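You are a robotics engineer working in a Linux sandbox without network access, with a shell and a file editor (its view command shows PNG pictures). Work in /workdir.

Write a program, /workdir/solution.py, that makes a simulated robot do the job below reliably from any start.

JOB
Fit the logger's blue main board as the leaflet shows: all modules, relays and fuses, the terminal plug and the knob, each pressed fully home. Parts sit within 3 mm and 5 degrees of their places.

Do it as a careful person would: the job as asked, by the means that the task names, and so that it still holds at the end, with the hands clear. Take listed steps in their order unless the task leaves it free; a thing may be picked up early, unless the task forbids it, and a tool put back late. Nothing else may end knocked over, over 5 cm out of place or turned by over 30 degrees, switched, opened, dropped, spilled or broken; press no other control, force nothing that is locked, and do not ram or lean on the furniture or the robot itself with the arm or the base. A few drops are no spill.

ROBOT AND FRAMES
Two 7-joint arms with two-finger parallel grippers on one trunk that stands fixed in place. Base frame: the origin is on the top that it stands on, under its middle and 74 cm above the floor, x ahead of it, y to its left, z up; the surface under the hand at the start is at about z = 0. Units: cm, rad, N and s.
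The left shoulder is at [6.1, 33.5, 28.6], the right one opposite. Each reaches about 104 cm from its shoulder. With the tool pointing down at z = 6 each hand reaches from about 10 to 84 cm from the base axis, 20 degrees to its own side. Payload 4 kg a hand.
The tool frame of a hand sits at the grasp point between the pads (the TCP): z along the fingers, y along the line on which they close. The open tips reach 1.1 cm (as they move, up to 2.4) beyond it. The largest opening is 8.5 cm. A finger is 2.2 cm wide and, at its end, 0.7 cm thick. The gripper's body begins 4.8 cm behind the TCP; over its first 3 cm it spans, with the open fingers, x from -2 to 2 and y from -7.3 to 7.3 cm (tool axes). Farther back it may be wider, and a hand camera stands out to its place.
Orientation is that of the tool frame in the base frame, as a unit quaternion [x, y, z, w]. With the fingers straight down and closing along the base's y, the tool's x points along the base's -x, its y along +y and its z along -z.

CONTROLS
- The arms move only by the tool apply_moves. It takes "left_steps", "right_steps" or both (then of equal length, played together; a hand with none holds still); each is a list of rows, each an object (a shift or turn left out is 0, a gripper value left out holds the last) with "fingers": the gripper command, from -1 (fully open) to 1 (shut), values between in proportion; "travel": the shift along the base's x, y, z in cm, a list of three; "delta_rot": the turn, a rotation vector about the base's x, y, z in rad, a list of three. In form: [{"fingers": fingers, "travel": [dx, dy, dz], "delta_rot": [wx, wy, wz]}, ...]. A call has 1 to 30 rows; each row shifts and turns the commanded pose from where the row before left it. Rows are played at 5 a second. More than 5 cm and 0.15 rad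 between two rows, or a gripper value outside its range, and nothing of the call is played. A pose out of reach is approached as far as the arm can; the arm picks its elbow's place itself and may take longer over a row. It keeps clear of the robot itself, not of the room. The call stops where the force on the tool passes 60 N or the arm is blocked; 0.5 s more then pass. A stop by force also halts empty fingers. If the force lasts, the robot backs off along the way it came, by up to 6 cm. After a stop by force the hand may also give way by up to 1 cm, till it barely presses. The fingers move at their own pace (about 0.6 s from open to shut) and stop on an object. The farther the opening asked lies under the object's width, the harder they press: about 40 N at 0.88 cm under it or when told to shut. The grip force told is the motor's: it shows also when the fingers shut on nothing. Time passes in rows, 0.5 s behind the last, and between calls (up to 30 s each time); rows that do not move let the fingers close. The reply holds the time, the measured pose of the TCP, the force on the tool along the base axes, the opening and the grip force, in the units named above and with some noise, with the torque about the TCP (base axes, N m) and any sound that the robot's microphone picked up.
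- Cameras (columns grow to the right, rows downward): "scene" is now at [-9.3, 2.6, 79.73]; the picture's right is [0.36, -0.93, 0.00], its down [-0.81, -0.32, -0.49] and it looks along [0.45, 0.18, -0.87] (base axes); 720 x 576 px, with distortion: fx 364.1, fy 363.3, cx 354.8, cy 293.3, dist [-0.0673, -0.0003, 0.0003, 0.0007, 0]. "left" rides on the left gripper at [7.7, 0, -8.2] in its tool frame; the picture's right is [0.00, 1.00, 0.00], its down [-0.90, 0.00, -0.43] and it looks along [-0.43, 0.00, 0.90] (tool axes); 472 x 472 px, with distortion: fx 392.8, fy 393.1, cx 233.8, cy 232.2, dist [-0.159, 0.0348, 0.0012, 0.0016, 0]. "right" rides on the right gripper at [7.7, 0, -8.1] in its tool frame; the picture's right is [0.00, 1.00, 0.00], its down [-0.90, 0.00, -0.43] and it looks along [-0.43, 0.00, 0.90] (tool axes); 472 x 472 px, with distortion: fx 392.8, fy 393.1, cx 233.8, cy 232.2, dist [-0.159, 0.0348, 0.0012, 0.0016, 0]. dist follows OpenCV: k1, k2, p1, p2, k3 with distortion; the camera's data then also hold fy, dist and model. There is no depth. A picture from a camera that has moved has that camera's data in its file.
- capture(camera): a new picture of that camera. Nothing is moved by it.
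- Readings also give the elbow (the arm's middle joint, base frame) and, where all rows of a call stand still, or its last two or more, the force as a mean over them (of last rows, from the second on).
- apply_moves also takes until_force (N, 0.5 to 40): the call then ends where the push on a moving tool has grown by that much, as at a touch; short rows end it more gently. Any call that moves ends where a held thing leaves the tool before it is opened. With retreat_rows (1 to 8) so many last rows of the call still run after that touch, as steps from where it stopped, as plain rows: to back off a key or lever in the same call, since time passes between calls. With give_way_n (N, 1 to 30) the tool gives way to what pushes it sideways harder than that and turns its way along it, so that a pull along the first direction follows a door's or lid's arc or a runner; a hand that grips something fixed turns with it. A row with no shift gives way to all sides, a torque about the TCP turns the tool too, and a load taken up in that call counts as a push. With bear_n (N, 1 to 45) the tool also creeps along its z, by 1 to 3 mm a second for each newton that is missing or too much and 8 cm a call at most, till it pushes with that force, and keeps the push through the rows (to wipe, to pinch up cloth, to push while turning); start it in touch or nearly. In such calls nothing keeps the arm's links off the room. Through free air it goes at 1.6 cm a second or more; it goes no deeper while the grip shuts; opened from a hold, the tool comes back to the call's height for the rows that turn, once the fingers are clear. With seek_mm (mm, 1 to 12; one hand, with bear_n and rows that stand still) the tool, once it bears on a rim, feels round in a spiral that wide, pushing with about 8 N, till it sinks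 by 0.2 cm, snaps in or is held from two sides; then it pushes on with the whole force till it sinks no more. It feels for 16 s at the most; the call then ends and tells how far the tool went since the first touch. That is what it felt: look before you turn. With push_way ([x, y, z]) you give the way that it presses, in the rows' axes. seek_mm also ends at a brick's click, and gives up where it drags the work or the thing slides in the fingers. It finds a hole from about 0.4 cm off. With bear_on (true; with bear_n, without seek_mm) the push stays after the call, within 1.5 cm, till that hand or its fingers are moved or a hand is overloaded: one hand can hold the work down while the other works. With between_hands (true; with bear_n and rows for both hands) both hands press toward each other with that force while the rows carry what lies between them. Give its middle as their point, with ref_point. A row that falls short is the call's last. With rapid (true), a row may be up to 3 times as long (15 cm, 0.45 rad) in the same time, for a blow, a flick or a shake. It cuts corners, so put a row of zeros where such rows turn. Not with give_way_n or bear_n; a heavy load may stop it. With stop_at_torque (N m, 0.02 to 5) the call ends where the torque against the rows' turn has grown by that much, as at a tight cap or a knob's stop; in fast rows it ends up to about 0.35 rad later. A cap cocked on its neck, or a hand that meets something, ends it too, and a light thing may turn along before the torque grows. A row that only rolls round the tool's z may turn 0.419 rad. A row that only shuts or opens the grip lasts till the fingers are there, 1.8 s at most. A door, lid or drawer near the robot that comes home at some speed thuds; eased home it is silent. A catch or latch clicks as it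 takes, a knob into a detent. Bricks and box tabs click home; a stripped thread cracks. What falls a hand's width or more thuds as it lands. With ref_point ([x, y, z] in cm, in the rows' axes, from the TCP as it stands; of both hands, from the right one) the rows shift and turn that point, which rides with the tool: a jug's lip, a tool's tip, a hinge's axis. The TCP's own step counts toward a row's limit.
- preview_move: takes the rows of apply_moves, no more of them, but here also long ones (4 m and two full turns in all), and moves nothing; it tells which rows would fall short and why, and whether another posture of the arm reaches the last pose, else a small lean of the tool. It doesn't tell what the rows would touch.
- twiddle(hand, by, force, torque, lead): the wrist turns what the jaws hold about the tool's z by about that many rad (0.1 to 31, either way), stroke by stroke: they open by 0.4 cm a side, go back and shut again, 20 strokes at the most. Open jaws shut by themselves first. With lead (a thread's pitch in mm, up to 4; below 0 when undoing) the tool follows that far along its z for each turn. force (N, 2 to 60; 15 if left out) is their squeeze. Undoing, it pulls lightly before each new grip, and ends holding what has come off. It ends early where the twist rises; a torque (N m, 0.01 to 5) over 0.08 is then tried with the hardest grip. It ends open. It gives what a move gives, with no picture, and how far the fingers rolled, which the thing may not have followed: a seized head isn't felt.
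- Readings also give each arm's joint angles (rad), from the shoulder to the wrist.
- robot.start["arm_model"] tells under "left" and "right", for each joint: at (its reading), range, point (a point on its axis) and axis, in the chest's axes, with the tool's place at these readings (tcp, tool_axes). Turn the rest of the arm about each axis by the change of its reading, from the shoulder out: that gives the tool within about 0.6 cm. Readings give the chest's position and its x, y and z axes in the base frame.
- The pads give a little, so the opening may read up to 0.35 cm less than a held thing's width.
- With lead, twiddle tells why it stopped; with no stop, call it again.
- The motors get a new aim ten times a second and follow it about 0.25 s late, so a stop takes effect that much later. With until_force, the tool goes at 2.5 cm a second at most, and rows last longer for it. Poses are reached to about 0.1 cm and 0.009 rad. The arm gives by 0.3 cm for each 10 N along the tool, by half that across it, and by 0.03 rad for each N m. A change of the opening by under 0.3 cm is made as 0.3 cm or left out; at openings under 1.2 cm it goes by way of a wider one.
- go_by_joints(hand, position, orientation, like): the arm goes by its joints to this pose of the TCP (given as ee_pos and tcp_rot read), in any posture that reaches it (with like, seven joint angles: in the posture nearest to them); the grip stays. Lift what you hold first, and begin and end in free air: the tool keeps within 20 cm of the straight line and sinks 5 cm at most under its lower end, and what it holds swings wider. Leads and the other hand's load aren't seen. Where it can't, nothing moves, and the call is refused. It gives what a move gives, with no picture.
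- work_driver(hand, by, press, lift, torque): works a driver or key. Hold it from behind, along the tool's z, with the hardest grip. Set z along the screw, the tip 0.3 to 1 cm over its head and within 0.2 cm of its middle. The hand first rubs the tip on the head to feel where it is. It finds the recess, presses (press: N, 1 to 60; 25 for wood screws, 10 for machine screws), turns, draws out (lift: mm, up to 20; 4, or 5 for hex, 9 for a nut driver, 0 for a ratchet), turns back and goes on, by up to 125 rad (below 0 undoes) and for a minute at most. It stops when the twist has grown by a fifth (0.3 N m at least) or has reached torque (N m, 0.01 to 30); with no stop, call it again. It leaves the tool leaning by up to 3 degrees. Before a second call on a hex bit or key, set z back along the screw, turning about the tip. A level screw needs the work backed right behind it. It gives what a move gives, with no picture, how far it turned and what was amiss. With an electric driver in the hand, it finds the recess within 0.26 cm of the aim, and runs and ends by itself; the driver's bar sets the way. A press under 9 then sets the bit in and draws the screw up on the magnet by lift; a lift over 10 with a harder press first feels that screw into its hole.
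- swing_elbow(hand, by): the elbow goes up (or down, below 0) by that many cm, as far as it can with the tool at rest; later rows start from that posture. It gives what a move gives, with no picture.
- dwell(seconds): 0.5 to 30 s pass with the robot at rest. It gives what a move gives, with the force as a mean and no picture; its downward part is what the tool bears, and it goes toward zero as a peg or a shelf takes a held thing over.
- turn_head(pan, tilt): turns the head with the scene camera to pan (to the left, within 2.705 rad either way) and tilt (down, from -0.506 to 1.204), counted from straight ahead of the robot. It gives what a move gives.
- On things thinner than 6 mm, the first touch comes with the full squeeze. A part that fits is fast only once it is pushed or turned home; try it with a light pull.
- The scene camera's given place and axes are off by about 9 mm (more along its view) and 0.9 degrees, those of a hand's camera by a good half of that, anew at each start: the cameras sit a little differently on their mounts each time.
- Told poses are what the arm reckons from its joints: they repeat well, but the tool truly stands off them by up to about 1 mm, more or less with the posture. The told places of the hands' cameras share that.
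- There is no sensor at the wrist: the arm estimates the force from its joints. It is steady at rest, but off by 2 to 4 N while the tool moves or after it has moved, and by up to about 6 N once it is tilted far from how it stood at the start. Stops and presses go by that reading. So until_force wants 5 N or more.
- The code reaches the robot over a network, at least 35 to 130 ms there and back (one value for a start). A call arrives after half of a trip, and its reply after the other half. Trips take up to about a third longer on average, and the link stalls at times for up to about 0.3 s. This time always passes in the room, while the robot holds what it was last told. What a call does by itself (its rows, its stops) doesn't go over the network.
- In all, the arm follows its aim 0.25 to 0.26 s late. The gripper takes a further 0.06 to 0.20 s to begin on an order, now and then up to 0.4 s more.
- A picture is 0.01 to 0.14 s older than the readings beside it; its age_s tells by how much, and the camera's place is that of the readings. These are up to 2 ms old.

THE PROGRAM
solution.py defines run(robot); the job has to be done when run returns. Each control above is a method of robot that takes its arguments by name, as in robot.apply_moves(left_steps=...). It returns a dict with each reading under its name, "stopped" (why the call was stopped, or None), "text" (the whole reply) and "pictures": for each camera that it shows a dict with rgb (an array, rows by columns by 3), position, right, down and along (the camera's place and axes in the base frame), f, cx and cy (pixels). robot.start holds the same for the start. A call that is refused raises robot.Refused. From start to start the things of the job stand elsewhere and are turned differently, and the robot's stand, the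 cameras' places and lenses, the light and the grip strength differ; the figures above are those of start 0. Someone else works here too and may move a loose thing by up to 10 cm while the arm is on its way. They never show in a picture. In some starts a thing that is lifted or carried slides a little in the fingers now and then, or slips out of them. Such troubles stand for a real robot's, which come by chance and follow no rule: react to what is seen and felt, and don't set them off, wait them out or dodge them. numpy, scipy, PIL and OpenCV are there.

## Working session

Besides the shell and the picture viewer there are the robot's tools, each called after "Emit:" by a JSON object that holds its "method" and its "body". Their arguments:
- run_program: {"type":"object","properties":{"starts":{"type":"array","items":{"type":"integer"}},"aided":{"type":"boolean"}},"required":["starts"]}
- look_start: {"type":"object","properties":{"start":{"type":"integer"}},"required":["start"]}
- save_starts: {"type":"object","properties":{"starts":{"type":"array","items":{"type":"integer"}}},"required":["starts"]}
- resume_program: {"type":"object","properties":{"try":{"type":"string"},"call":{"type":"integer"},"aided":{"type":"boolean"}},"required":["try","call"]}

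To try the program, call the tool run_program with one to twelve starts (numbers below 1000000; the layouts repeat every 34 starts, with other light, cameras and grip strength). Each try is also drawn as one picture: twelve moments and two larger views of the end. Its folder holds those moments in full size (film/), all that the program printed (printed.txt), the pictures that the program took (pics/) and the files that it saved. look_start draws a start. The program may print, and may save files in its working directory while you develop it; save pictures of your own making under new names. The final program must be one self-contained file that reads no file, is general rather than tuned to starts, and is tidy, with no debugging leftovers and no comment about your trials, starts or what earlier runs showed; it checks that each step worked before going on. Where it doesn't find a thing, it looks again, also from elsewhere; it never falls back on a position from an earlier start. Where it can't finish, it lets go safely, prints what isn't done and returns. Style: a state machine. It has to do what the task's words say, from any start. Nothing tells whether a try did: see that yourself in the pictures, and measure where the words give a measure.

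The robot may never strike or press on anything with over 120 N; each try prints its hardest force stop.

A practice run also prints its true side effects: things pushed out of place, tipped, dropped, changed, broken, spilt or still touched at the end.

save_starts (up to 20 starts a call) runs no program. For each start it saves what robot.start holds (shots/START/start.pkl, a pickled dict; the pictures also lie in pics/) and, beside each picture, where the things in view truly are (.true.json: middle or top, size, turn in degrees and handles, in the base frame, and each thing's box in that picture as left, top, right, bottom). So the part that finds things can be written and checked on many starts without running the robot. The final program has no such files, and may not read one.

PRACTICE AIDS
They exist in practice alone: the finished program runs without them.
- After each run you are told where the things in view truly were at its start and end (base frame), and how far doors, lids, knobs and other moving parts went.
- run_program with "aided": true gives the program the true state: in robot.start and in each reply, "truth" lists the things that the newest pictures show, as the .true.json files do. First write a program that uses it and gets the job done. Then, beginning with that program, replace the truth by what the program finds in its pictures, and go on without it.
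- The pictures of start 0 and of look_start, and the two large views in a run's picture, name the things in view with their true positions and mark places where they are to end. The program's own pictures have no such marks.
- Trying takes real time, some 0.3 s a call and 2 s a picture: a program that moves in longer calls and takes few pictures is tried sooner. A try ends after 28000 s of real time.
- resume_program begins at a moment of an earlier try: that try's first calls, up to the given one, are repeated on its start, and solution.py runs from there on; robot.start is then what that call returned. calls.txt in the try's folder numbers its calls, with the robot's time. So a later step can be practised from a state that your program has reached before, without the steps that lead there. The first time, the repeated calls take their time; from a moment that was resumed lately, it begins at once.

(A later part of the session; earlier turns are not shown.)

```bash
cd /workdir && cat src/70_job.py
```

```text
# ---------------------------------------------------------------------------- the job

PATIENCE = 14       # setbacks allowed for each step
CLOSE, FAR = 17.0, 30.0     # how far a hand camera stays from what it measures, and from what it looks for
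CLEAR_LEAD = 1.0    # the lead over its double that tells which way round a part lies
FEELING, SEATING, PRESSING = 7.0, 20.0, 34.0    # forces
SPOTS = [np.zeros(3), *(0.22 * level(k * np.pi / 3) for k in (0, 3, 1, 4, 2, 5))]     # round a socket's middle
ROUGH_BOARD = looseness(np.eye(4), (1.0, 1.0, 1.0), (0.03, 0.03, 0.1))
FLAT_BOARD = looseness(np.eye(4), (3.0, 3.0, 0.02), (0.0005, 0.0005, 0.2))
KNOWN_BOARD = looseness(np.eye(4), (0.02, 0.02, 0.02), (0.0005, 0.0005, 0.0005))
FINGERS_DOWN = pose(turn(EY * np.pi))


class Job:
    """The state machine: each state does one stage of the job, checks it and returns the next state."""

    def __init__(self, robot):
        self.rig, self.world = Rig(robot), World()
        self.mover = Mover(self.rig, self.world)
        self.pan = robot.start["head pan, tilt"][0]
        self.step = self.part = self.move = self.trouble = None
        self.setbacks, self.banned, self.duds = 0, set(), []
        self.misses, self.pressed, self.reviewed = 0, False, False

    def run(self):
        state = self.survey
        while state is not None:
            try:
                state = state()
            except Setback as setback:
                self.setbacks, self.trouble = self.setbacks + 1, setback
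                state = self.after_setback(state)

    def after_setback(self, state):
        if isinstance(self.trouble, Dropped) and self.mover.hold:
            for reach, worth in ((5, 0.3), (12, 0.03), (22, 0.005)):
                self.world.hint(self.mover.held_place()[:3, 3], reach, worth)
            self.mover.hold = None
        if self.setbacks > PATIENCE:
            return self.finish
        return state if self.step is None else self.recover

    @property
    def kind(self):
        return KINDS[STEPS[self.step][0]]

    # -------------------------------------------------------------- getting to know the table

    def scan(self):
        """Head pictures to both sides and, last, of the middle."""
        pictures = []
        for side in (-0.8, 0.8, 0.0):
            self.rig.turn_head(self.pan + side)
            pictures.append(self.rig.picture("scene"))
        return pictures

    def place_room(self, pictures):
        world = self.world
        world.table = Table(pictures)
        sighting = next(filter(None, map(world.place_board, pictures[::-1])), None)
        if sighting:
            world.place_leaflet(pictures[-1])
        world.walls = world.table.walls(world.leaflet)
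        return sighting

    def survey(self):
        """Finds table, board and leaflet with the head camera and parks the arms."""
        sighting = self.place_room(self.scan())
        self.mover.choose_rests()
        self.mover.park(*HANDS, floor=UNSEEN_FLOOR)
        if not sighting:
            raise Setback("the main board is not to be seen")
        self.pan = heading(self.world.board[:3, 3] - HEAD[:3])
        if not self.place_room(self.scan()) or self.world.leaflet is None:
            raise Setback("the main board or the leaflet is not to be seen")
        return self.calibrate

    def calibrate_hand(self, hand):
        rig, world, tried, pictures, fits = self.rig, self.world, [], [], []

        def novelty(cameras):
            turns = [np.einsum("nij,ij->n", cameras[:, :3, :3], picture.pose[:3, :3]) for picture in tried]
            return sum(4 * np.exp(trace - 3) for trace in turns)

        for _ in range(7):
            picture = self.mover.look(world.board[:3, 3] + 2.5 * EZ, 27, (0.55,) if pictures else (0, 0.3, 0.55),
                                      novelty, (hand,))
            tried.append(picture)
            view = Evidence(picture, world.seen(picture))
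            sighting = search([view], BOARD_KIND, world.board[:3, 3] + DECK * EZ, ROUGH_BOARD, 0.7)
            if sighting.fit.support > 0.5:
                pictures.append(picture)
                fits.append(sighting.fit)
                rig.mounts[hand], world.board = calibrate(pictures, fits, flattened(sighting.place), FLAT_BOARD)
            if len(fits) == 4:
                break
        misses = [difference(picture.told @ rig.mounts[hand] @ inverse(picture.pose) @ fit.place, world.board,
                             world.board[:3, 3])[:3] for picture, fit in zip(pictures, fits)]
        if len(fits) < 4 or np.abs(misses).max() > 0.3:
            raise Setback(f"the {hand} camera's pictures of the board do not agree")

    def calibrate(self):
        """Works out from pictures of the board how each camera sits on its mount."""
        rig, world = self.rig, self.world
        for hand in HANDS:
            self.calibrate_hand(hand)
        self.mover.park(*HANDS)
        pictures, board = self.scan(), world.board
        sighting = search([Evidence(pictures[-1], world.seen(pictures[-1]))], BOARD_KIND, board[:3, 3] + DECK * EZ,
                          ROUGH_BOARD)
        rig.mounts["scene"] = calibrate(pictures[-1:], [sighting.fit], board, KNOWN_BOARD)[0]
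        for picture in pictures:
            picture.pose = picture.told @ rig.mounts["scene"]
        world.place_leaflet(pictures[-1], world.leaflet)
        world.table = Table(pictures)
        world.walls = world.table.walls(world.leaflet)
        world.note_spots(pictures)
        return self.take_stock

    def look_at(self, spot):
        """Notes what lies round a spot of the table; returns the picture, unless no hand gets there."""
        try:
            picture = self.mover.look(spot + EZ, FAR, (0, 0.35, 0.7), lambda cameras: 3 * (1 + cameras[:, 2, 2]))
        except Unreachable:
            self.world.tick_off(spot)
            return None
        self.world.observe(picture)
        self.world.tick_off(spot, picture)
        return picture

    def take_stock(self):
        """Looks at all that stands out from the mat."""
        while self.world.missing() and (spot := self.world.best_spot(1.5)) is not None:
            self.look_at(spot)
        return self.next_step

    def review_room(self):
        """Follows the board and the leaflet if they have been moved; tells whether the board shows in its old place."""
        world, before = self.world, self.world.board
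        picture = self.rig.picture("scene")
        bare = picture.behind(*(thing.solid for thing in world.things()[1:]))
        fit = fit_pose([bare], BOARD, before, ON_TABLE, (3, 2, 2))
        shift = np.linalg.norm(difference(fit.place, before, before[:3, 3]) * (1, 1, 1, 0, 0, 10))
        unmoved = fit.support > 0.45 and fit.count > 40 and shift < 0.4
        if not unmoved:
            sighting = world.place_board(picture)
            if sighting and (sighting.fit.support < 0.45 or sighting.fit.count < max(300, fit.count)):
                world.board = before
        world.place_leaflet(picture, world.leaflet)
        return unmoved

    # -------------------------------------------------------------- one step of the leaflet

    def next_step(self):
        """Takes up the first step that isn't done."""
        self.step = next((step for step in range(len(STEPS)) if step not in self.world.fitted), None)
        self.setbacks, self.banned, self.duds, self.misses = 0, set(), [], 0
        return self.final_check if self.step is None else self.find

    def suspect(self, picture, kind):
        """Notes something in a part's colours that doesn't lie flat on the table, unless it proved a dud."""
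        for point in self.world.evidence(picture).seeds(kind, 1.2, 3, 1.0):
            if self.world.plain(picture, point) and all(np.linalg.norm(point - dud) > 2.5 for dud in self.duds):
                self.world.loose.append(Thing(kind, kind.model.placed(np.eye(3), point), "propped"))
                return

    def look_for(self, kind):
        """Searches the likely spots, then what the head camera shows anew, then the rest of the table."""
        world = self.world
        for least in (0.6, 0.6, 0.15):
            while not world.of_kind(kind) and (spot := world.best_spot(least)) is not None:
                picture = self.look_at(spot)
                if picture is not None and not world.of_kind(kind) and kind is self.kind:
                    self.suspect(picture, kind)
            if world.of_kind(kind):
                return
            self.mover.park(*HANDS)
            world.note_spots(self.scan())
            world.hint(world.board[:3, 3], 10, 0.01)
        self.duds = []
        raise Setback("it is nowhere to be seen")

    def find(self):
        """Picks out the part for this step."""
        self.look_for(self.kind)
        self.part = min(self.world.of_kind(self.kind), key=lambda thing: (not thing.checked, thing.where != "table"))
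        return self.inspect

    def inspect(self):
        """Measures the part in close pictures until it is clear how it lies and which way round."""
        world, part, pictures = self.world, self.part, []

        def rate(cameras):
            cost = sameness(pictures, part.middle)(cameras)
            if part.kind.double is None or part.lead > CLEAR_LEAD:
                return cost
            telling = np.repeat([telling_apart(part.kind, part.place, eye) for eye in cameras[::8, :3, 3]], 8)
            return cost + 3 * (1 - telling / telling.max())

        def look(*arguments):
            pictures.append(self.mover.look(part.middle, *arguments, without=part))
            if world.on_board(part):
                world.register(pictures[-1])

        look(CLOSE + 3, (0, 0.3, 0.6), lambda cameras: 3 + 3 * cameras[:, 2, 2])
        world.observe(pictures[0], None if part.where == "table" else part)
        if part not in world.loose:
            raise Setback("it is no longer where it was")
        for _ in range(3):
            look(CLOSE, (0.5, 0.8, 1.1), rate)
            sighting, lead = world.measure(part, pictures)
            if sighting.score < LIKELY or lead > CLEAR_LEAD:
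                break
        if sighting.score < LIKELY:
            self.duds.append(part.middle)
            world.forget(part)
            world.hint(part.middle, 11, 0.02)
            raise Setback("it can't be made out")
        part.place, part.lead = sighting.place, min(lead, 2 * CLEAR_LEAD)
        world.settle(part, self.step, pictures)
        return self.press if part.where == "board" else self.plan

    def plan(self):
        """Chooses the next move of the part."""
        world, part = self.world, self.part
        if not self.review_room() and self.setbacks:
            self.mover.park(*HANDS)
            self.review_room()
        planner = self.mover.planner(part.kind, part, self.banned)
        self.move = planner.plan(Station(part.place, part.where), world.goals(self.step))
        if self.move is None:
            self.banned = set()
            raise Setback("there is no way to take it")
        return self.approach

    def standoff(self, station, grip):
        """The tool pose from which the hand has a free way to the part at a station."""
        tool = self.mover.planner(self.kind, self.part).passage(self.move.hand, station, grip, self.move.width, SLACK)
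        if tool is None:
            raise Setback("there is no room for the fingers")
        return tool

    def approach(self):
        """Checks from above that the part is still there, and brings the open fingers down round it."""
        rig, world, part, move, hand = self.rig, self.world, self.part, self.move, self.move.hand
        rig.open(hand, move.width + GAPE)
        self.mover.travel(hand, move.postures[0])
        picture = rig.picture(hand)
        self.banned.add(move.key)
        if not world.confirm(part, picture):
            raise Setback("it doesn't show where it was measured")
        world.observe(picture, part)
        rig.glide(hand, self.standoff(Station(part.place, part.where), move.grip))
        if rig.sink(hand, part.place @ move.grip, 10) > 0.3:
            raise Setback("the fingers met something on their way to the part")
        return self.pick

    def pick(self):
        """Grips the part, notes how it looks in the fingers and lifts it."""
        rig, world, part, move, hand = self.rig, self.world, self.part, self.move, self.move.hand
        rig.open(hand, 0)
        tool = rig.tool(hand)
        expected = tool @ pinched(inverse(tool) @ part.place, move.grip)
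        fit, model = fit_gripped(world.masked(rig.picture(hand), part), self.kind.model, tool, expected)
        if not -0.4 < rig.width(hand) - move.width < 0.25 or fit.support < 0.35:
            rig.open(hand, move.width + GAPE)
            raise Setback("the fingers did not close on the part as planned")
        self.mover.hold = Hold(hand, part, rig.width(hand), inverse(tool) @ fit.place, model)
        world.forget(part)
        if rig.rise(hand, STANDOFF):
            raise Setback("the part would not lift")
        self.banned.discard(move.key)
        return self.carry

    def measure_hold(self):
        """Follows the part in the fingers; returns the picture with the part blanked out."""
        hold = self.mover.hold
        self.mover.check_hold()
        picture, tool = self.rig.picture(hold.hand), self.rig.tool(hold.hand)
        fit = fit_held(self.world.masked(picture), hold.model, tool, tool @ hold.offset)
        if fit.support > 0.4:
            hold.offset = inverse(tool) @ fit.place
        elif self.move.end.where == "board":
            raise Setback("the part is not in the fingers as it should be")
        return picture.behind(self.kind.model.solid.grown(0.1).moved(fit.place))

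    def carry(self):
        """Takes the part to above its next station."""
        self.mover.travel(self.move.hand, self.move.postures[1])
        return self.line_up if self.move.end.where == "board" else self.set_down

    def let_go(self, station):
        """Opens the fingers and draws the hand back; the part is then at the station."""
        rig, mover, hand = self.rig, self.mover, self.move.hand
        place, grip = mover.held_place(), inverse(mover.hold.offset)
        clear = mover.planner(self.kind).passage(hand, Station(place, station.where), grip, self.move.width, SLACK)
        self.part = Thing(self.kind, station.place, station.where, True, mover.hold.part.lead)
        self.world.loose.append(self.part)
        mover.hold, self.pressed = None, False
        rig.open(hand, self.move.width + GAPE)
        rig.glide(hand, raised(rig.aims[hand], STANDOFF) if clear is None else clear, 1.0)

    def set_down(self):
        """Lowers the part till it touches the table."""
        rig, mover, world, move, hand = self.rig, self.mover, self.world, self.move, self.move.hand
        world.observe(self.measure_hold().behind(self.kind.model.hull.grown(0.5).moved(mover.held_place())))
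        grip = inverse(mover.hold.offset)
        self.standoff(move.end, move.grip)
        if rig.sink(hand, raised(move.end.place @ grip, 0.3), 8) < 0.15:
            rig.rise(hand, -0.8, 0.06, until_force=5)
        rig.ease_off(hand)
        if mover.shape(hand, 0).moved(rig.tool(hand)).bottom() > 0.9:
            world.note_obstacle(mover.held_place()[:3, 3])
            raise Setback("something is under the part")
        self.let_go(move.end)
        return self.inspect

    def sight_socket(self):
        """Measures the held part and its socket in one picture; tells whether the board shows in it."""
        end, shown = self.move.end, self.world.sight_board(self.measure_hold())
        if shown is not None:
            end.place = shown @ end.socket
        self.standoff(end, inverse(self.mover.hold.offset))
        return shown is not None

    def steer(self, depth, aside=(0, 0, 0), step=0.8, **options):
        """Sends the held part to a depth below the rim of its socket."""
        place = raised(self.move.end.place @ pose(place=aside), self.kind.lead - depth)
        return self.rig.glide(self.move.hand, place @ inverse(self.mover.hold.offset), step, **options)

    def in_socket(self):
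        """Where the held part is: across its socket, and below the rim."""
        x, y, z = (inverse(self.move.end.place) @ self.mover.held_place())[:3, 3]
        return np.array([x, y, 0.0]), self.kind.lead - z

    def line_up(self):
        """Brings the part over its socket and measures both again from there."""
        if self.in_socket()[1] > -2:
            self.rig.rise(self.move.hand, self.in_socket()[1] + 1.2)
        if not self.sight_socket() and not self.review_room():
            raise Setback("the board doesn't show where it was")
        if self.steer(-0.8, until_force=10):
            raise Setback("something is in the way over the socket")
        self.sight_socket()
        self.steer(-0.35, until_force=FEELING)
        self.rig.snapped = False
        return self.insert

    def push(self, aside):
        """Pushes the held part down at a spot of its socket; tells whether it has gone in."""
        rig, lead = self.rig, self.kind.lead
        for force in (SEATING, 1.4 * SEATING):
            self.steer(lead + force * GIVE, aside, 0.1, until_force=force)
            if rig.snapped:
                return True
            if self.in_socket()[1] > 0.3 * lead:
                self.measure_hold()
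            aside, depth = self.in_socket()
            if depth > lead + 0.3:
                raise Setback("the part has passed by its socket")
            if depth < 0.3 * lead or np.linalg.norm(aside) > 0.35:
                return False
        return True

    def insert(self):
        """Pushes the part into its socket; after a miss it lines up anew and also tries the spots round the middle."""
        end, again = self.move.end, self.misses % 2
        for index, aside in enumerate(SPOTS if again else SPOTS[:1]):
            if index:
                self.rig.rise(self.move.hand, self.in_socket()[1] + 0.3)
                self.steer(-0.3, aside)
            if self.push(aside):
                self.rig.ease_off(self.move.hand)
                self.let_go(end)
                return self.verify
        self.misses += 1
        if not again:
            return self.line_up
        self.banned.add(self.move.key)
        self.mover.hold.part.lead = -CLEAR_LEAD * (self.misses % 4 == 0)
        raise Setback("the part does not go into its socket")

    def press(self):
        """Pushes the part home from above with the shut fingers."""
        rig, model = self.rig, self.kind.model
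        top = self.world.seat(self.step) @ pose(place=(self.kind.clasps[0].frame[0, 3], 0, model.high[2]))
        tools = [(3 * abs(lean) + (quarter % 2 == 0), top @ pose(turn(EZ * quarter * np.pi / 2) @ turn(EY * lean))
                  @ FINGERS_DOWN @ pose(place=-EZ * tip_reach(0))) for quarter in range(4) for lean in (0, -0.3, 0.3)]
        hand = self.mover.reach([(cost, hand, raised(tool, 4)) for cost, tool in tools for hand in HANDS],
                                0, self.part, 0.1, 3.6)
        rig.snapped, self.pressed = False, True
        rig.rise(hand, -3.0, until_force=10)
        rig.rise(hand, -1.3 - PRESSING * GIVE, 0.1, until_force=PRESSING)
        rig.rise(hand, 5.0)
        return self.verify

    def verify(self):
        """Measures how the part sits on the board; it is home once it is down and has snapped or been pressed."""
        world, pictures, middle = self.world, [], carry(self.world.seat(self.step), self.kind.model.middle)
        while len(pictures) < 2:
            picture = self.mover.look(middle, CLOSE, (0.75, 0.95), sameness(pictures, middle), without=self.part)
            pictures.append(picture)
            if not world.register(picture):
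                continue
            height = world.height_over_seat(self.step, picture, self.part)
            if height is not None and height < 0.2 and (self.rig.snapped or self.pressed):
                world.forget(self.part)
                world.fitted.add(self.step)
                return self.next_step
            if height is not None and height < self.kind.lead - 0.25 and not self.pressed:
                return self.press
        raise Setback("the part is not home")

    # -------------------------------------------------------------- setbacks and the end

    def back_off(self):
        """Raises each hand that is low over the table."""
        for hand in HANDS:
            tool = self.rig.tool(hand)
            height = self.mover.shape(hand, 0).moved(tool).bottom()
            if height < 7:
                self.rig.glide(hand, raised(tool, 7.5 - height), 1.0)

    def recover(self):
        """Gets clear, lays down a part that is still held and starts the step anew."""
        mover, hold = self.mover, self.mover.hold
        self.back_off()
        self.review_room()
        if hold is None:
            return self.find
        mover.check_hold()
        self.move = mover.planner(self.kind).set_aside(hold.hand, mover.held_place(), inverse(hold.offset), hold.width)
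        if self.move is None:
            raise Setback("there is no place to lay the part down")
        return self.carry

    def final_check(self):
        """Looks over the whole board from two sides and presses again what doesn't show as home."""
        world, pictures = self.world, []
        doubtful, middle = set(world.fitted), world.board[:3, 3] + 3 * EZ
        while doubtful and len(pictures) < 4 and not self.reviewed:
            picture = self.mover.look(middle, 22, (0.55, 0.75), sameness(pictures, middle))
            pictures.append(picture)
            world.register(picture)
            heights = {step: world.height_over_seat(step, picture) for step in doubtful}
            doubtful = {step for step, height in heights.items() if height is None or height > 0.22}
        if self.reviewed or not doubtful:
            return self.finish
        self.reviewed = True
        world.fitted -= doubtful
        world.loose += [Thing(KINDS[STEPS[step][0]], world.seat(step), "board", True, CLEAR_LEAD) for step in doubtful]
        return self.next_step

    def finish(self):
        """Lets go, takes the hands away and tells what is left undone."""
        rig, mover = self.rig, self.mover
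        try:
            if mover.hold:
                hand = mover.hold.hand
                rig.sink(hand, raised(rig.tool(hand), -mover.shape(hand, 0).moved(rig.tool(hand)).bottom()), FEELING)
                mover.hold = None
                rig.open(hand, min(rig.width(hand) + GAPE, FULL_OPENING))
            self.back_off()
            mover.park(*HANDS)
        except Setback as setback:
            print(f"The arms could not be parked: {setback}.")
        undone = [name for step, (name, _, _) in enumerate(STEPS) if step not in self.world.fitted]
        print(f"Not fitted: {', '.join(undone)} ({self.trouble})." if undone else "All parts are fitted.")


def run(robot):
    Job(robot).run()
```

```bash
cd /workdir && cat src/55_plan.py src/60_rig.py src/65_moves.py
```

```text
# ---------------------------------------------------------------------------- planning grips and transfers

GAPE = 1.0          # how much wider than a part the fingers open
STANDOFF = 5.5      # the hand comes and goes straight from this far above a part
STEEPEST = 1.15     # the farthest that the tool leans from straight down
HANDLING = 2.0      # the cost of setting a part down on the way
EASY = 3.0          # a move that costs less isn't worth improving
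SLACK = 0.2         # by so much a measured place may eat into the room that was planned round the hand
CAMERA_LINE = unit(np.array([-7.7, 0, 9.5]))


@dataclass
class Move:
    """One arm takes a part to a station; grip is the tool's pose in the part's frame."""
    hand: str
    grip: np.ndarray
    width: float
    postures: tuple
    end: Station
    cost: float
    key: tuple


@lru_cache(None)
def approaches(kind):
    """Each way to come at a kind: the clasps, and the tool poses with the tips at their middles."""
    clasps, tools = [], []
    for clasp_, angle, side in itertools.product(kind.clasps, np.radians(np.arange(0, 360, 5)), (1, -1)):
        along = level(angle)
        rotation = np.array([np.cross(side * EZ, along), side * EZ, along]).T
        clasps.append(clasp_)
        tools.append(clasp_.frame @ pose(rotation, -along * tip_reach(clasp_.width)))
    return clasps, np.array(tools)


class Planner:
    """Chooses arm, grip and stations for one part; spaces hold everything but that part."""

    def __init__(self, kind, spaces, postures, table, banned=()):
        self.kind, self.spaces, self.now, self.table, self.banned = kind, spaces, postures, table, banned
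        self.boxes = next(iter(spaces.values())).boxes
        self.clasps, self.tools = approaches(kind)
        self.awkward, self.reach = lru_cache(None)(self._awkward), lru_cache(None)(self._reach)

    def _awkward(self, station):
        """The cost of each approach at a station (inf where the hand can't be there)."""
        tools = station.place @ self.tools
        lean, roll = np.arccos(np.clip(-tools[:, 2, 2], -1, 1)), np.abs(tools[:, 2, 1])
        cost = 0.9 * lean ** 2 + 0.4 * lean + 3 * roll + 0.5 * np.array([clasp_.dislike for clasp_ in self.clasps])
        if station.where == "board":
            cost += 0.8 * lean + 0.5 * np.abs(np.arccos(np.clip(-tools[:, 2, :3] @ CAMERA_LINE, -1, 1)) - 0.7)
        cost[(lean > STEEPEST) | (roll > 0.65)] = np.inf
        open_ = np.nonzero(np.isfinite(cost))[0]
        gaps = self.boxes.near(station.place[:3, 3], 25).clearance(tools[open_], body_boxes(3.0), 1.5) if len(open_) else 0
        cost[open_] += np.where(gaps > -0.4, 0.25 * (1.5 - gaps), np.inf)
        return cost

    def _reach(self, station, index, hand):
        """Postures above a station from which an arm can make an approach, with their strain."""
        tool, space = station.place @ self.tools[index], self.spaces[hand]
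        if space.hand_gap(tool, body_boxes(3.0))[0] < -0.4:
            return np.empty((0, 7)), np.empty(0)
        return space.postures([raised(tool, STANDOFF), tool], hand_boxes(3.0, 0.3))

    def pads(self, index, stations):
        """Slides the pads over a clasp as far as the surroundings allow: the best grip and its cost."""
        clasp_, tool, margin = self.clasps[index], self.tools[index], self.kind.margin
        middle = clasp_.frame[:3, 3]
        around = Boxes.join([self.kind.model.solid.grown(-0.04)]
                            + [self.boxes.moved(inverse(station.place)).near(middle, 7) for station in stations])
        fingers = finger_boxes(clasp_.width + 2 * margin, clasp_.width + GAPE).grown(margin)
        steps = np.linspace(-0.96, 0.96, 25)
        face = carry(clasp_.frame, np.array(list(itertools.product(steps, steps, [0]))) * clasp_.half)
        across, along = ((face - middle) @ tool[:3, :3])[:, [0, 2]].T
        shifts = np.linspace(-1.2, 1.2, 17)

        def grips(depths):
            out = np.tile(tool, (len(shifts), 1, 1))
            out[:, :3, 3] += np.outer(shifts, tool[:3, 0]) + np.outer(depths, tool[:3, 2])
            return out

        clear, blocked = np.full(len(shifts), along.min()), np.full(len(shifts), min(along.max(), 2.6 + along.min()))
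        for _ in range(7):
            depths = (clear + blocked) / 2
            free = around.clearance(grips(depths), fingers, 0.01) > 0
            clear, blocked = np.where(free, depths, clear), np.where(free, blocked, depths)
        covered = (np.abs(across - shifts[:, None]) < 1.1) & (along < clear[:, None])
        area = covered.mean(1) * 4 * clasp_.half[0] * clasp_.half[1]
        centres = covered @ face / np.maximum(covered.sum(1), 1)[:, None]
        off_axis = np.abs((centres * (1, 1, 0)) @ np.cross(EZ, tool[:3, 1]))
        cost = 0.6 / np.sqrt(area + 1e-6) + 0.6 * off_axis + 0.1 * np.abs(shifts)
        best = cost.argmin()
        return (grips(clear)[best], cost[best]) if area[best] > 0.06 else (None, np.inf)

    def passage(self, hand, station, grip, width, slack=0.0):
        """The standoff from which the open hand has a straight way to a grip: above it, else behind it; or None."""
        tool, shape = station.place @ grip, hand_boxes(width, 0.3 - slack, 0.02 - slack, width + GAPE)
        for way in (EZ, tool[:3, 2] / tool[2, 2])[:1 if station.where == "board" else 2]:
            tools = [pose(place=way * height) @ tool for height in (0, 0.4, 1, 2, 3.5, STANDOFF)]
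            if self.spaces[hand].hand_gap(tools, shape).min() > 0:
                return tools[-1]
        return None

    def transfer(self, start, end, limit=np.inf):
        """The cheapest move between two stations that costs less than the limit, or None."""
        best, costs = None, self.awkward(start) + self.awkward(end) + end.cost
        for index in np.argsort(costs)[:90]:
            if costs[index] + 1.2 >= limit or (best and costs[index] > costs.min() + 1.5 + 0.2 * best.cost):
                break
            grip, width = None, self.clasps[index].width
            for hand in self.spaces:
                if (hand, index) in self.banned or not all(len(self.reach(s, index, hand)[0]) for s in (start, end)):
                    continue
                (first, first_strain), (last, last_strain) = (self.reach(s, index, hand) for s in (start, end))
                pairs = (np.abs(first[:, None] - last) @ (0.2, 0.2, 0.2, 0.1, 0.2, 0.25, 0.08) + last_strain
                         + (first_strain + 0.15 * np.abs(first - self.now[hand]).max(1))[:, None])
                if costs[index] + pairs.min() + 0.2 >= limit:
                    continue
                if grip is None:
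                    grip, grip_cost = self.pads(index, (start, end))
                if grip is None:
                    break
                cost = costs[index] + pairs.min() + grip_cost
                if cost < limit and all(self.passage(hand, s, grip, width) is not None for s in (start, end)):
                    a, b = np.unravel_index(pairs.argmin(), pairs.shape)
                    best, limit = Move(hand, grip, width, (first[a], last[b]), end, cost, (hand, index)), cost
        return best

    def cheapest(self, start, ends, limit=np.inf):
        best = None
        for end in ends:
            if not best or best.cost > EASY:
                best = self.transfer(start, end, best.cost if best else limit) or best
        return best

    def free_spots(self, start, goal, count):
        """Roomy points of the table, not far off the way between two points, with their costs."""
        spots = CELLS[::2, ::2][self.table.inset(CELLS[::2, ::2]) > 12]
        room = self.boxes[1:].distance(spots + 0.3 * EZ).min(1) - self.kind.model.radius
        tall = next(iter(self.spaces.values())).large.distance(spots + 5 * EZ).min(1)
        bases = np.array([np.linalg.norm((spots - space.chain.shoulder)[:, :2], axis=1)
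                          for space in self.spaces.values()])
        cost = (0.012 * (np.linalg.norm(spots - start, axis=1) + np.linalg.norm(spots - goal, axis=1))
                + 0.15 * np.maximum(7 - room, 0) + 0.04 * np.maximum(18 - tall, 0)
                + 0.015 * np.maximum(np.abs(bases - 48) - 12, 0).sum(0) + 0.05 * np.maximum(22 - bases.min(0), 0)
                + 0.05 * np.maximum(22 - np.linalg.norm(spots, axis=1), 0))
        cost[(room < 3) | (bases.min(0) < 13) | (np.linalg.norm(spots, axis=1) < 14)] = np.inf
        cost -= cost.min()
        for _ in range(count):
            best = cost.argmin()
            if np.isfinite(cost[best]):
                yield spots[best], cost[best]
                cost = np.where(np.linalg.norm(spots - spots[best], axis=1) < 11, np.inf, cost)

    def on_table(self, spots, ups):
        """Stations on the table, spot by spot."""
        return [[Station(self.kind.model.laid(turn(EZ * yaw) @ lifting(up), *spot[:2]), "table", cost + 1 - up[2])
                 for up in ups for yaw in np.arange(8) * np.pi / 4] for spot, cost in spots]

    def detour(self, start, groups, onward, limit):
        """The first of two moves by way of a station, and the cost of both; groups are tried until one serves."""
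        best = None
        for group in groups:
            firsts = [self.transfer(start, station, limit - HANDLING - 2) for station in group]
            for first in sorted(filter(None, firsts), key=lambda move: move.cost)[:4]:
                rest = onward(first.end, limit - HANDLING - first.cost)
                if first.cost + HANDLING + rest < limit:
                    best, limit = first, first.cost + HANDLING + rest
            if best:
                break
        return best, limit

    def set_aside(self, hand, place, grip, width):
        """A move that lays a held part on the table: on one of its sides if that can be done, else as it hangs."""
        spots = list(self.free_spots(place[:3, 3], place[:3, 3], 6))
        shape = hand_boxes(width, 0.4, 0.03, width + GAPE)
        for ups, most in ((self.kind.sides, 0.4), ([place[2, :3]], 2.0)):
            for group in self.on_table(spots, ups):
                moves = []
                for station in group:
                    lift = max(-shape.moved(station.place @ grip).bottom(), 0)
                    station.place = raised(station.place, lift)
                    tool = station.place @ grip
                    if lift < most and self.passage(hand, station, grip, width) is not None:
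                        q, cost = self.spaces[hand].postures([raised(tool, STANDOFF), tool], hand_boxes(3.0, 0.3))
                        cost += station.cost + lift + 2 * tool[2, 2] + 0.4 * np.abs(q - self.now[hand]).sum(1)
                        moves += [Move(hand, grip, width, (None, a), station, b, None) for a, b in zip(q, cost)]
                if moves:
                    return min(moves, key=lambda move: move.cost)
        return None

    def plan(self, start, goals):
        """The next move toward one of the goals: straight there, or to a station on the way; else None."""
        spots = list(self.free_spots(start.place[:3, 3], goals[0].place[:3, 3], 6))
        upright = self.on_table(spots, [up for up in self.kind.sides if up[2] > 0.99])

        def straight(station, limit):
            move = self.cheapest(station, goals, limit)
            return move.cost if move else np.inf

        def within_two(station, limit):
            least = min(straight(station, limit), limit)
            least = self.detour(station, upright[:2], straight, least)[1]
            return least if least < limit else np.inf

        best = self.cheapest(start, goals)
        limit = best.cost if best else np.inf
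        for groups, onward in ((upright, straight), (self.on_table(spots, self.kind.sides), within_two)):
            if limit > (2 * HANDLING + 3 if onward is straight else 16):
                move, limit = self.detour(start, groups[:2] if best else groups, onward, limit)
                best = move or best
        return best
# ---------------------------------------------------------------------------- the robot

HANDS = ("left", "right")
OTHER = {"left": "right", "right": "left"}
GIVE = 0.05         # how far the arm gives for each newton


class Setback(Exception):
    """A move or a check did not come out as it should."""


class Dropped(Setback):
    """The part has left the fingers."""


class Unreachable(Setback):
    """No arm can get there."""


class Rig:
    """The robot's controls, with its latest readings, the commanded tool poses (aims) and the cameras' mounts."""

    def __init__(self, robot):
        self.robot, self.reply, self.snapped = robot, robot.start, False
        chest = np.array(robot.start["chest position"])
        self.chains = {hand: Chain(robot.start["arm_model"][hand], chest) for hand in HANDS}
        self.mounts = {camera: np.eye(4) for camera in (*HANDS, "scene")}
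        self.gains = dict.fromkeys(self.mounts)
        self.aims = {hand: self.tool(hand) for hand in HANDS}
        self.cameras = {hand: inverse(self.tool(hand)) @ Picture(robot.start["pictures"][hand]).told for hand in HANDS}

    def call(self, control, **arguments):
        try:
            self.reply = getattr(self.robot, control)(**arguments)
        except self.robot.Refused as refusal:
            raise Setback(f"{control} was refused: {refusal}") from None
        self.snapped |= "snap" in str(self.reply.get("heard"))
        stopped = self.reply["stopped"]
        if stopped:
            self.aims = {hand: self.tool(hand) for hand in HANDS}
            if "left the tool" in stopped:
                raise Dropped("it has slipped out of the fingers")
        return stopped

    def posture(self, hand):
        return np.array(self.reply[hand + "_joint angles"])

    def tool(self, hand):
        return pose(Rotation.from_quat(self.reply[hand + "_tcp_rot"]).as_matrix(), self.reply[hand + "_ee_pos"])

    def width(self, hand):
        return float(np.clip(self.reply[hand + "_width"], 0, FULL_OPENING))

    def stands_as(self, hand, q):
        """Whether the joints of an arm are where a posture puts them."""
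        places = self.chains[hand].forward([self.posture(hand), q])[0]
        return np.linalg.norm(places[0] - places[1], axis=1).max() < 4 and np.abs(self.posture(hand) - q)[3:].max() < 0.3

    def picture(self, camera):
        hands = [hand_boxes(self.width(hand), 0.15)[:8] if hand == camera else hand_boxes(self.width(hand), 1.0)
                 for hand in HANDS]
        blind = Boxes.join([MAST.grown(0.3), *(boxes.moved(self.tool(hand)) for hand, boxes in zip(HANDS, hands))])
        limbs = np.vstack([arm_balls(self.chains[hand], self.posture(hand))[:-2] for hand in HANDS]) + (0, 0, 0, 0.4)
        data = self.robot.capture(camera=camera)["pictures"][camera]
        picture = Picture(data, self.mounts[camera], self.gains[camera], blind, limbs)
        self.gains[camera] = picture.gain
        return picture

    def turn_head(self, pan):
        self.call("turn_head", pan=float(pan), tilt=1.1)

    def rows(self, hand, rows, **options):
        return self.call("apply_moves", **{hand + "_steps": rows}, **options)

    def open(self, hand, width):
        """Sets the fingers; a width of 0 shuts them with full force."""
        if width == 0 or abs(width - self.width(hand)) > 0.25:
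            self.rows(hand, [{"fingers": float(np.clip(1 - 2 * width / FULL_OPENING, -1, 1))}])

    def glide(self, hand, target, step=1.5, **options):
        """Moves the tool straight to a pose; tells why it stopped, if it did."""
        start = self.aims[hand]
        way = difference(target, start, start[:3, 3])
        shift, swing = way[:3], way[3:]
        count = int(np.clip(np.ceil(max(np.linalg.norm(shift) / step, np.linalg.norm(swing) / 0.08)), 1, 30))
        stopped = self.rows(hand, [{"travel": (shift / count).tolist(), "delta_rot": (swing / count).tolist()}] * count,
                            **options)
        if not stopped:
            self.aims[hand] = target
        elif "row's line" in stopped:
            done = (self.tool(hand) - start)[:3, 3] @ shift / max(shift @ shift, 1e-6)
            self.aims[hand] = nudge(np.r_[shift * done, swing * np.clip(done, 0, 1)], start[:3, 3]) @ start
        return stopped

    def rise(self, hand, height, step=1.5, **options):
        return self.glide(hand, raised(self.aims[hand], height), step, **options)

    def sink(self, hand, target, force):
        """Glides down to a pose in two legs, the last one slow, unless it meets something; tells how far it is off."""
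        way = self.aims[hand][:3, 3] - target[:3, 3]
        near = pose(place=way * min(1, 1.5 / np.linalg.norm(way))) @ target
        if not self.glide(hand, near, 0.5, until_force=force):
            self.glide(hand, target, 0.3, until_force=force)
        return np.linalg.norm((self.tool(hand) - target)[:3, 3])

    def ease_off(self, hand):
        """Takes the load off a tool that presses down."""
        lag = (self.tool(hand) - self.aims[hand])[2, 3]
        if lag > 0.08:
            self.rise(hand, lag)

    def take_posture(self, hand, q):
        tool = self.chains[hand].tool_pose(q)
        stopped = self.call("go_by_joints", hand=hand, position=tool[:3, 3].tolist(), like=q.tolist(),
                            orientation=Rotation.from_matrix(tool[:3, :3]).as_quat().tolist())
        if stopped:
            raise Setback(stopped)
        self.aims[hand] = tool
        if not self.stands_as(hand, q):
            raise Setback("the arm took another posture than planned")
# ---------------------------------------------------------------------------- moving and looking

CARRYING_FLOOR, EMPTY_FLOOR, UNSEEN_FLOOR = 5.0, 9.0, 30.0


@dataclass
class Hold:
    """A part in a hand: its pose in the tool frame, and its model as the hand's camera saw it when it was gripped."""
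    hand: str
    part: Thing
    width: float
    offset: np.ndarray
    model: Model


def pinched(offset, grip):
    """A part's pose in the tool frame once the pads have centred it and turned it flat between them."""
    planned = inverse(grip)
    step = difference(offset, planned, planned[:3, 3])
    return nudge(step * (1, 0, 1, 0, 1, 0), planned[:3, 3]) @ planned


def view_poses(point, distance, slants):
    """Camera poses that look at a point from these angles off the vertical, from all sides and with all rolls."""
    eighths = np.arange(8) * np.pi / 4
    ways = [level(side) * np.sin(slant) + EZ * np.cos(slant) for slant in slants
            for side in (np.arange(12) * np.pi / 6 if slant else [0])]
    return np.array([pose(lifting(way).T @ turn(EZ * roll) @ turn(EX * np.pi), point + distance * way)
                     for way in ways for roll in eighths])


def sameness(pictures, point):
    """The cost of camera poses that would show a point from the same side as earlier pictures do."""
    sides = np.reshape([unit(picture.eye - point) for picture in pictures], (-1, 3))
    return lambda cameras: 8 * np.maximum(unit(cameras[:, :3, 3] - point) @ sides.T - 0.6, 0).sum(1)


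class Mover:
    """Moves the arms through what is known of the world; one works while the other is parked."""

    def __init__(self, rig, world):
        self.rig, self.world, self.rests, self.hold = rig, world, {}, None

    def choose_rests(self):
        for hand in HANDS:
            rest = parked(Space(self.rig.chains[hand], self.world.obstacles(), np.empty((0, 4))))
            self.rests[hand] = self.rig.posture(hand) if rest is None else rest

    def space(self, hand, without=None, other_posture=None):
        other = OTHER[hand]
        balls = arm_balls(self.rig.chains[other], self.rests[other] if other_posture is None else other_posture)
        return Space(self.rig.chains[hand], self.world.obstacles(without), balls)

    def planner(self, kind, without=None, banned=()):
        return Planner(kind, {hand: self.space(hand, without) for hand in HANDS},
                       {hand: self.rig.posture(hand) for hand in HANDS}, self.world.table, banned)

    def holds(self, hand):
        return self.hold is not None and self.hold.hand == hand

    def held_place(self):
        return self.rig.tool(self.hold.hand) @ self.hold.offset

    def check_hold(self):
        if self.rig.width(self.hold.hand) < 0.4 * self.hold.width:
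            raise Dropped("the fingers are empty")

    def shape(self, hand, margin, width=None):
        load = [self.hold.part.kind.model.solid.moved(self.hold.offset)] if self.holds(hand) else []
        return Boxes.join([hand_boxes(width or self.rig.width(hand), margin), *load])

    def is_parked(self, hand):
        return self.rig.stands_as(hand, self.rests[hand])

    def route(self, hand, goal, floor=EMPTY_FLOOR):
        """Waypoints to a posture, kept low if the hand holds a part; or None."""
        space = self.space(hand, other_posture=self.rig.posture(OTHER[hand]))
        bands = [(CARRYING_FLOOR, 13), (CARRYING_FLOOR, np.inf)] if self.holds(hand) else [(floor, np.inf)]
        for band in bands:
            waypoints = Router(space, self.shape(hand, 0.2), self.rig.posture(hand), goal, *band).route()
            if waypoints:
                return waypoints
        return None

    def follow(self, hand, waypoints):
        for waypoint in waypoints:
            for q in between(self.rig.posture(hand), waypoint, 1.0)[1:]:
                self.rig.take_posture(hand, q)
                if self.holds(hand):
                    self.check_hold()

    def park(self, *hands, floor=EMPTY_FLOOR):
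        for hand in (*hands, *hands):
            if not self.is_parked(hand):
                self.follow(hand, self.route(hand, self.rests[hand], floor) or [])
        if not all(self.is_parked(hand) for hand in hands):
            raise Setback("no route to park an arm")

    def travel(self, hand, goal):
        self.park(OTHER[hand])
        waypoints = self.route(hand, goal)
        if waypoints is None:
            raise Setback("no route for the arm")
        self.follow(hand, waypoints)

    def reach(self, options, width, without=None, margin=1.5, onward=0.0):
        """Goes to the cheapest of several (cost, hand, tool pose) with room for an opening and to sink onward."""
        spaces, found = {hand: self.space(hand, without) for hand in HANDS}, []
        for cost, hand, tool in sorted(options, key=lambda option: option[0]):
            if len(found) >= 40 or (len(found) >= 4 and cost > min(found)[0] - 0.5):
                break
            tools, shape = [tool, raised(tool, -onward)][:1 + (onward > 0)], self.shape(hand, margin, max(width, self.rig.width(hand)))
            if spaces[hand].hand_gap(tools, shape).min() > 0:
                q, strain = spaces[hand].postures(tools, shape)
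                strain += 0.35 * np.abs(q - self.rig.posture(hand)).max(1) + 0.6 * (not self.is_parked(OTHER[hand]))
                found += [(cost + strain.min(), hand, q[strain.argmin()].tolist())] if len(q) else []
        for _, hand, q in sorted(found)[:3]:
            self.park(OTHER[hand])
            waypoints = self.route(hand, np.array(q))
            if waypoints:
                self.follow(hand, waypoints)
                self.rig.open(hand, width)
                return hand
        raise Unreachable("no posture for the hand")

    def look(self, point, distance, slants, rate=None, hands=HANDS, without=None):
        """A hand's picture of a point with a free line of sight; rate gives the cost of each camera pose."""
        cameras = np.vstack([view_poses(point, distance * farther, slants) for farther in (1.0, 1.35)])
        costs = np.repeat((0.0, 1.5), len(cameras) // 2) + (rate(cameras) if rate else 0)
        around = self.world.obstacles(without)
        around = around[around.distance(point)[0] > 0.3]
        costs += 6 * (around.entry(point, cameras[:, :3, 3] - point).min(1) < 1)
        options = []
        for hand in hands:
            tools = cameras @ inverse(self.rig.cameras[hand] @ self.rig.mounts[hand])
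            high = hand_boxes(FULL_OPENING, 0).bottoms(tools) > 4.3
            options += [(cost + 1 + tool[2, 2], hand, tool) for cost, tool in zip(costs[high], tools[high])]
        return self.rig.picture(self.reach(options, FULL_OPENING))
```

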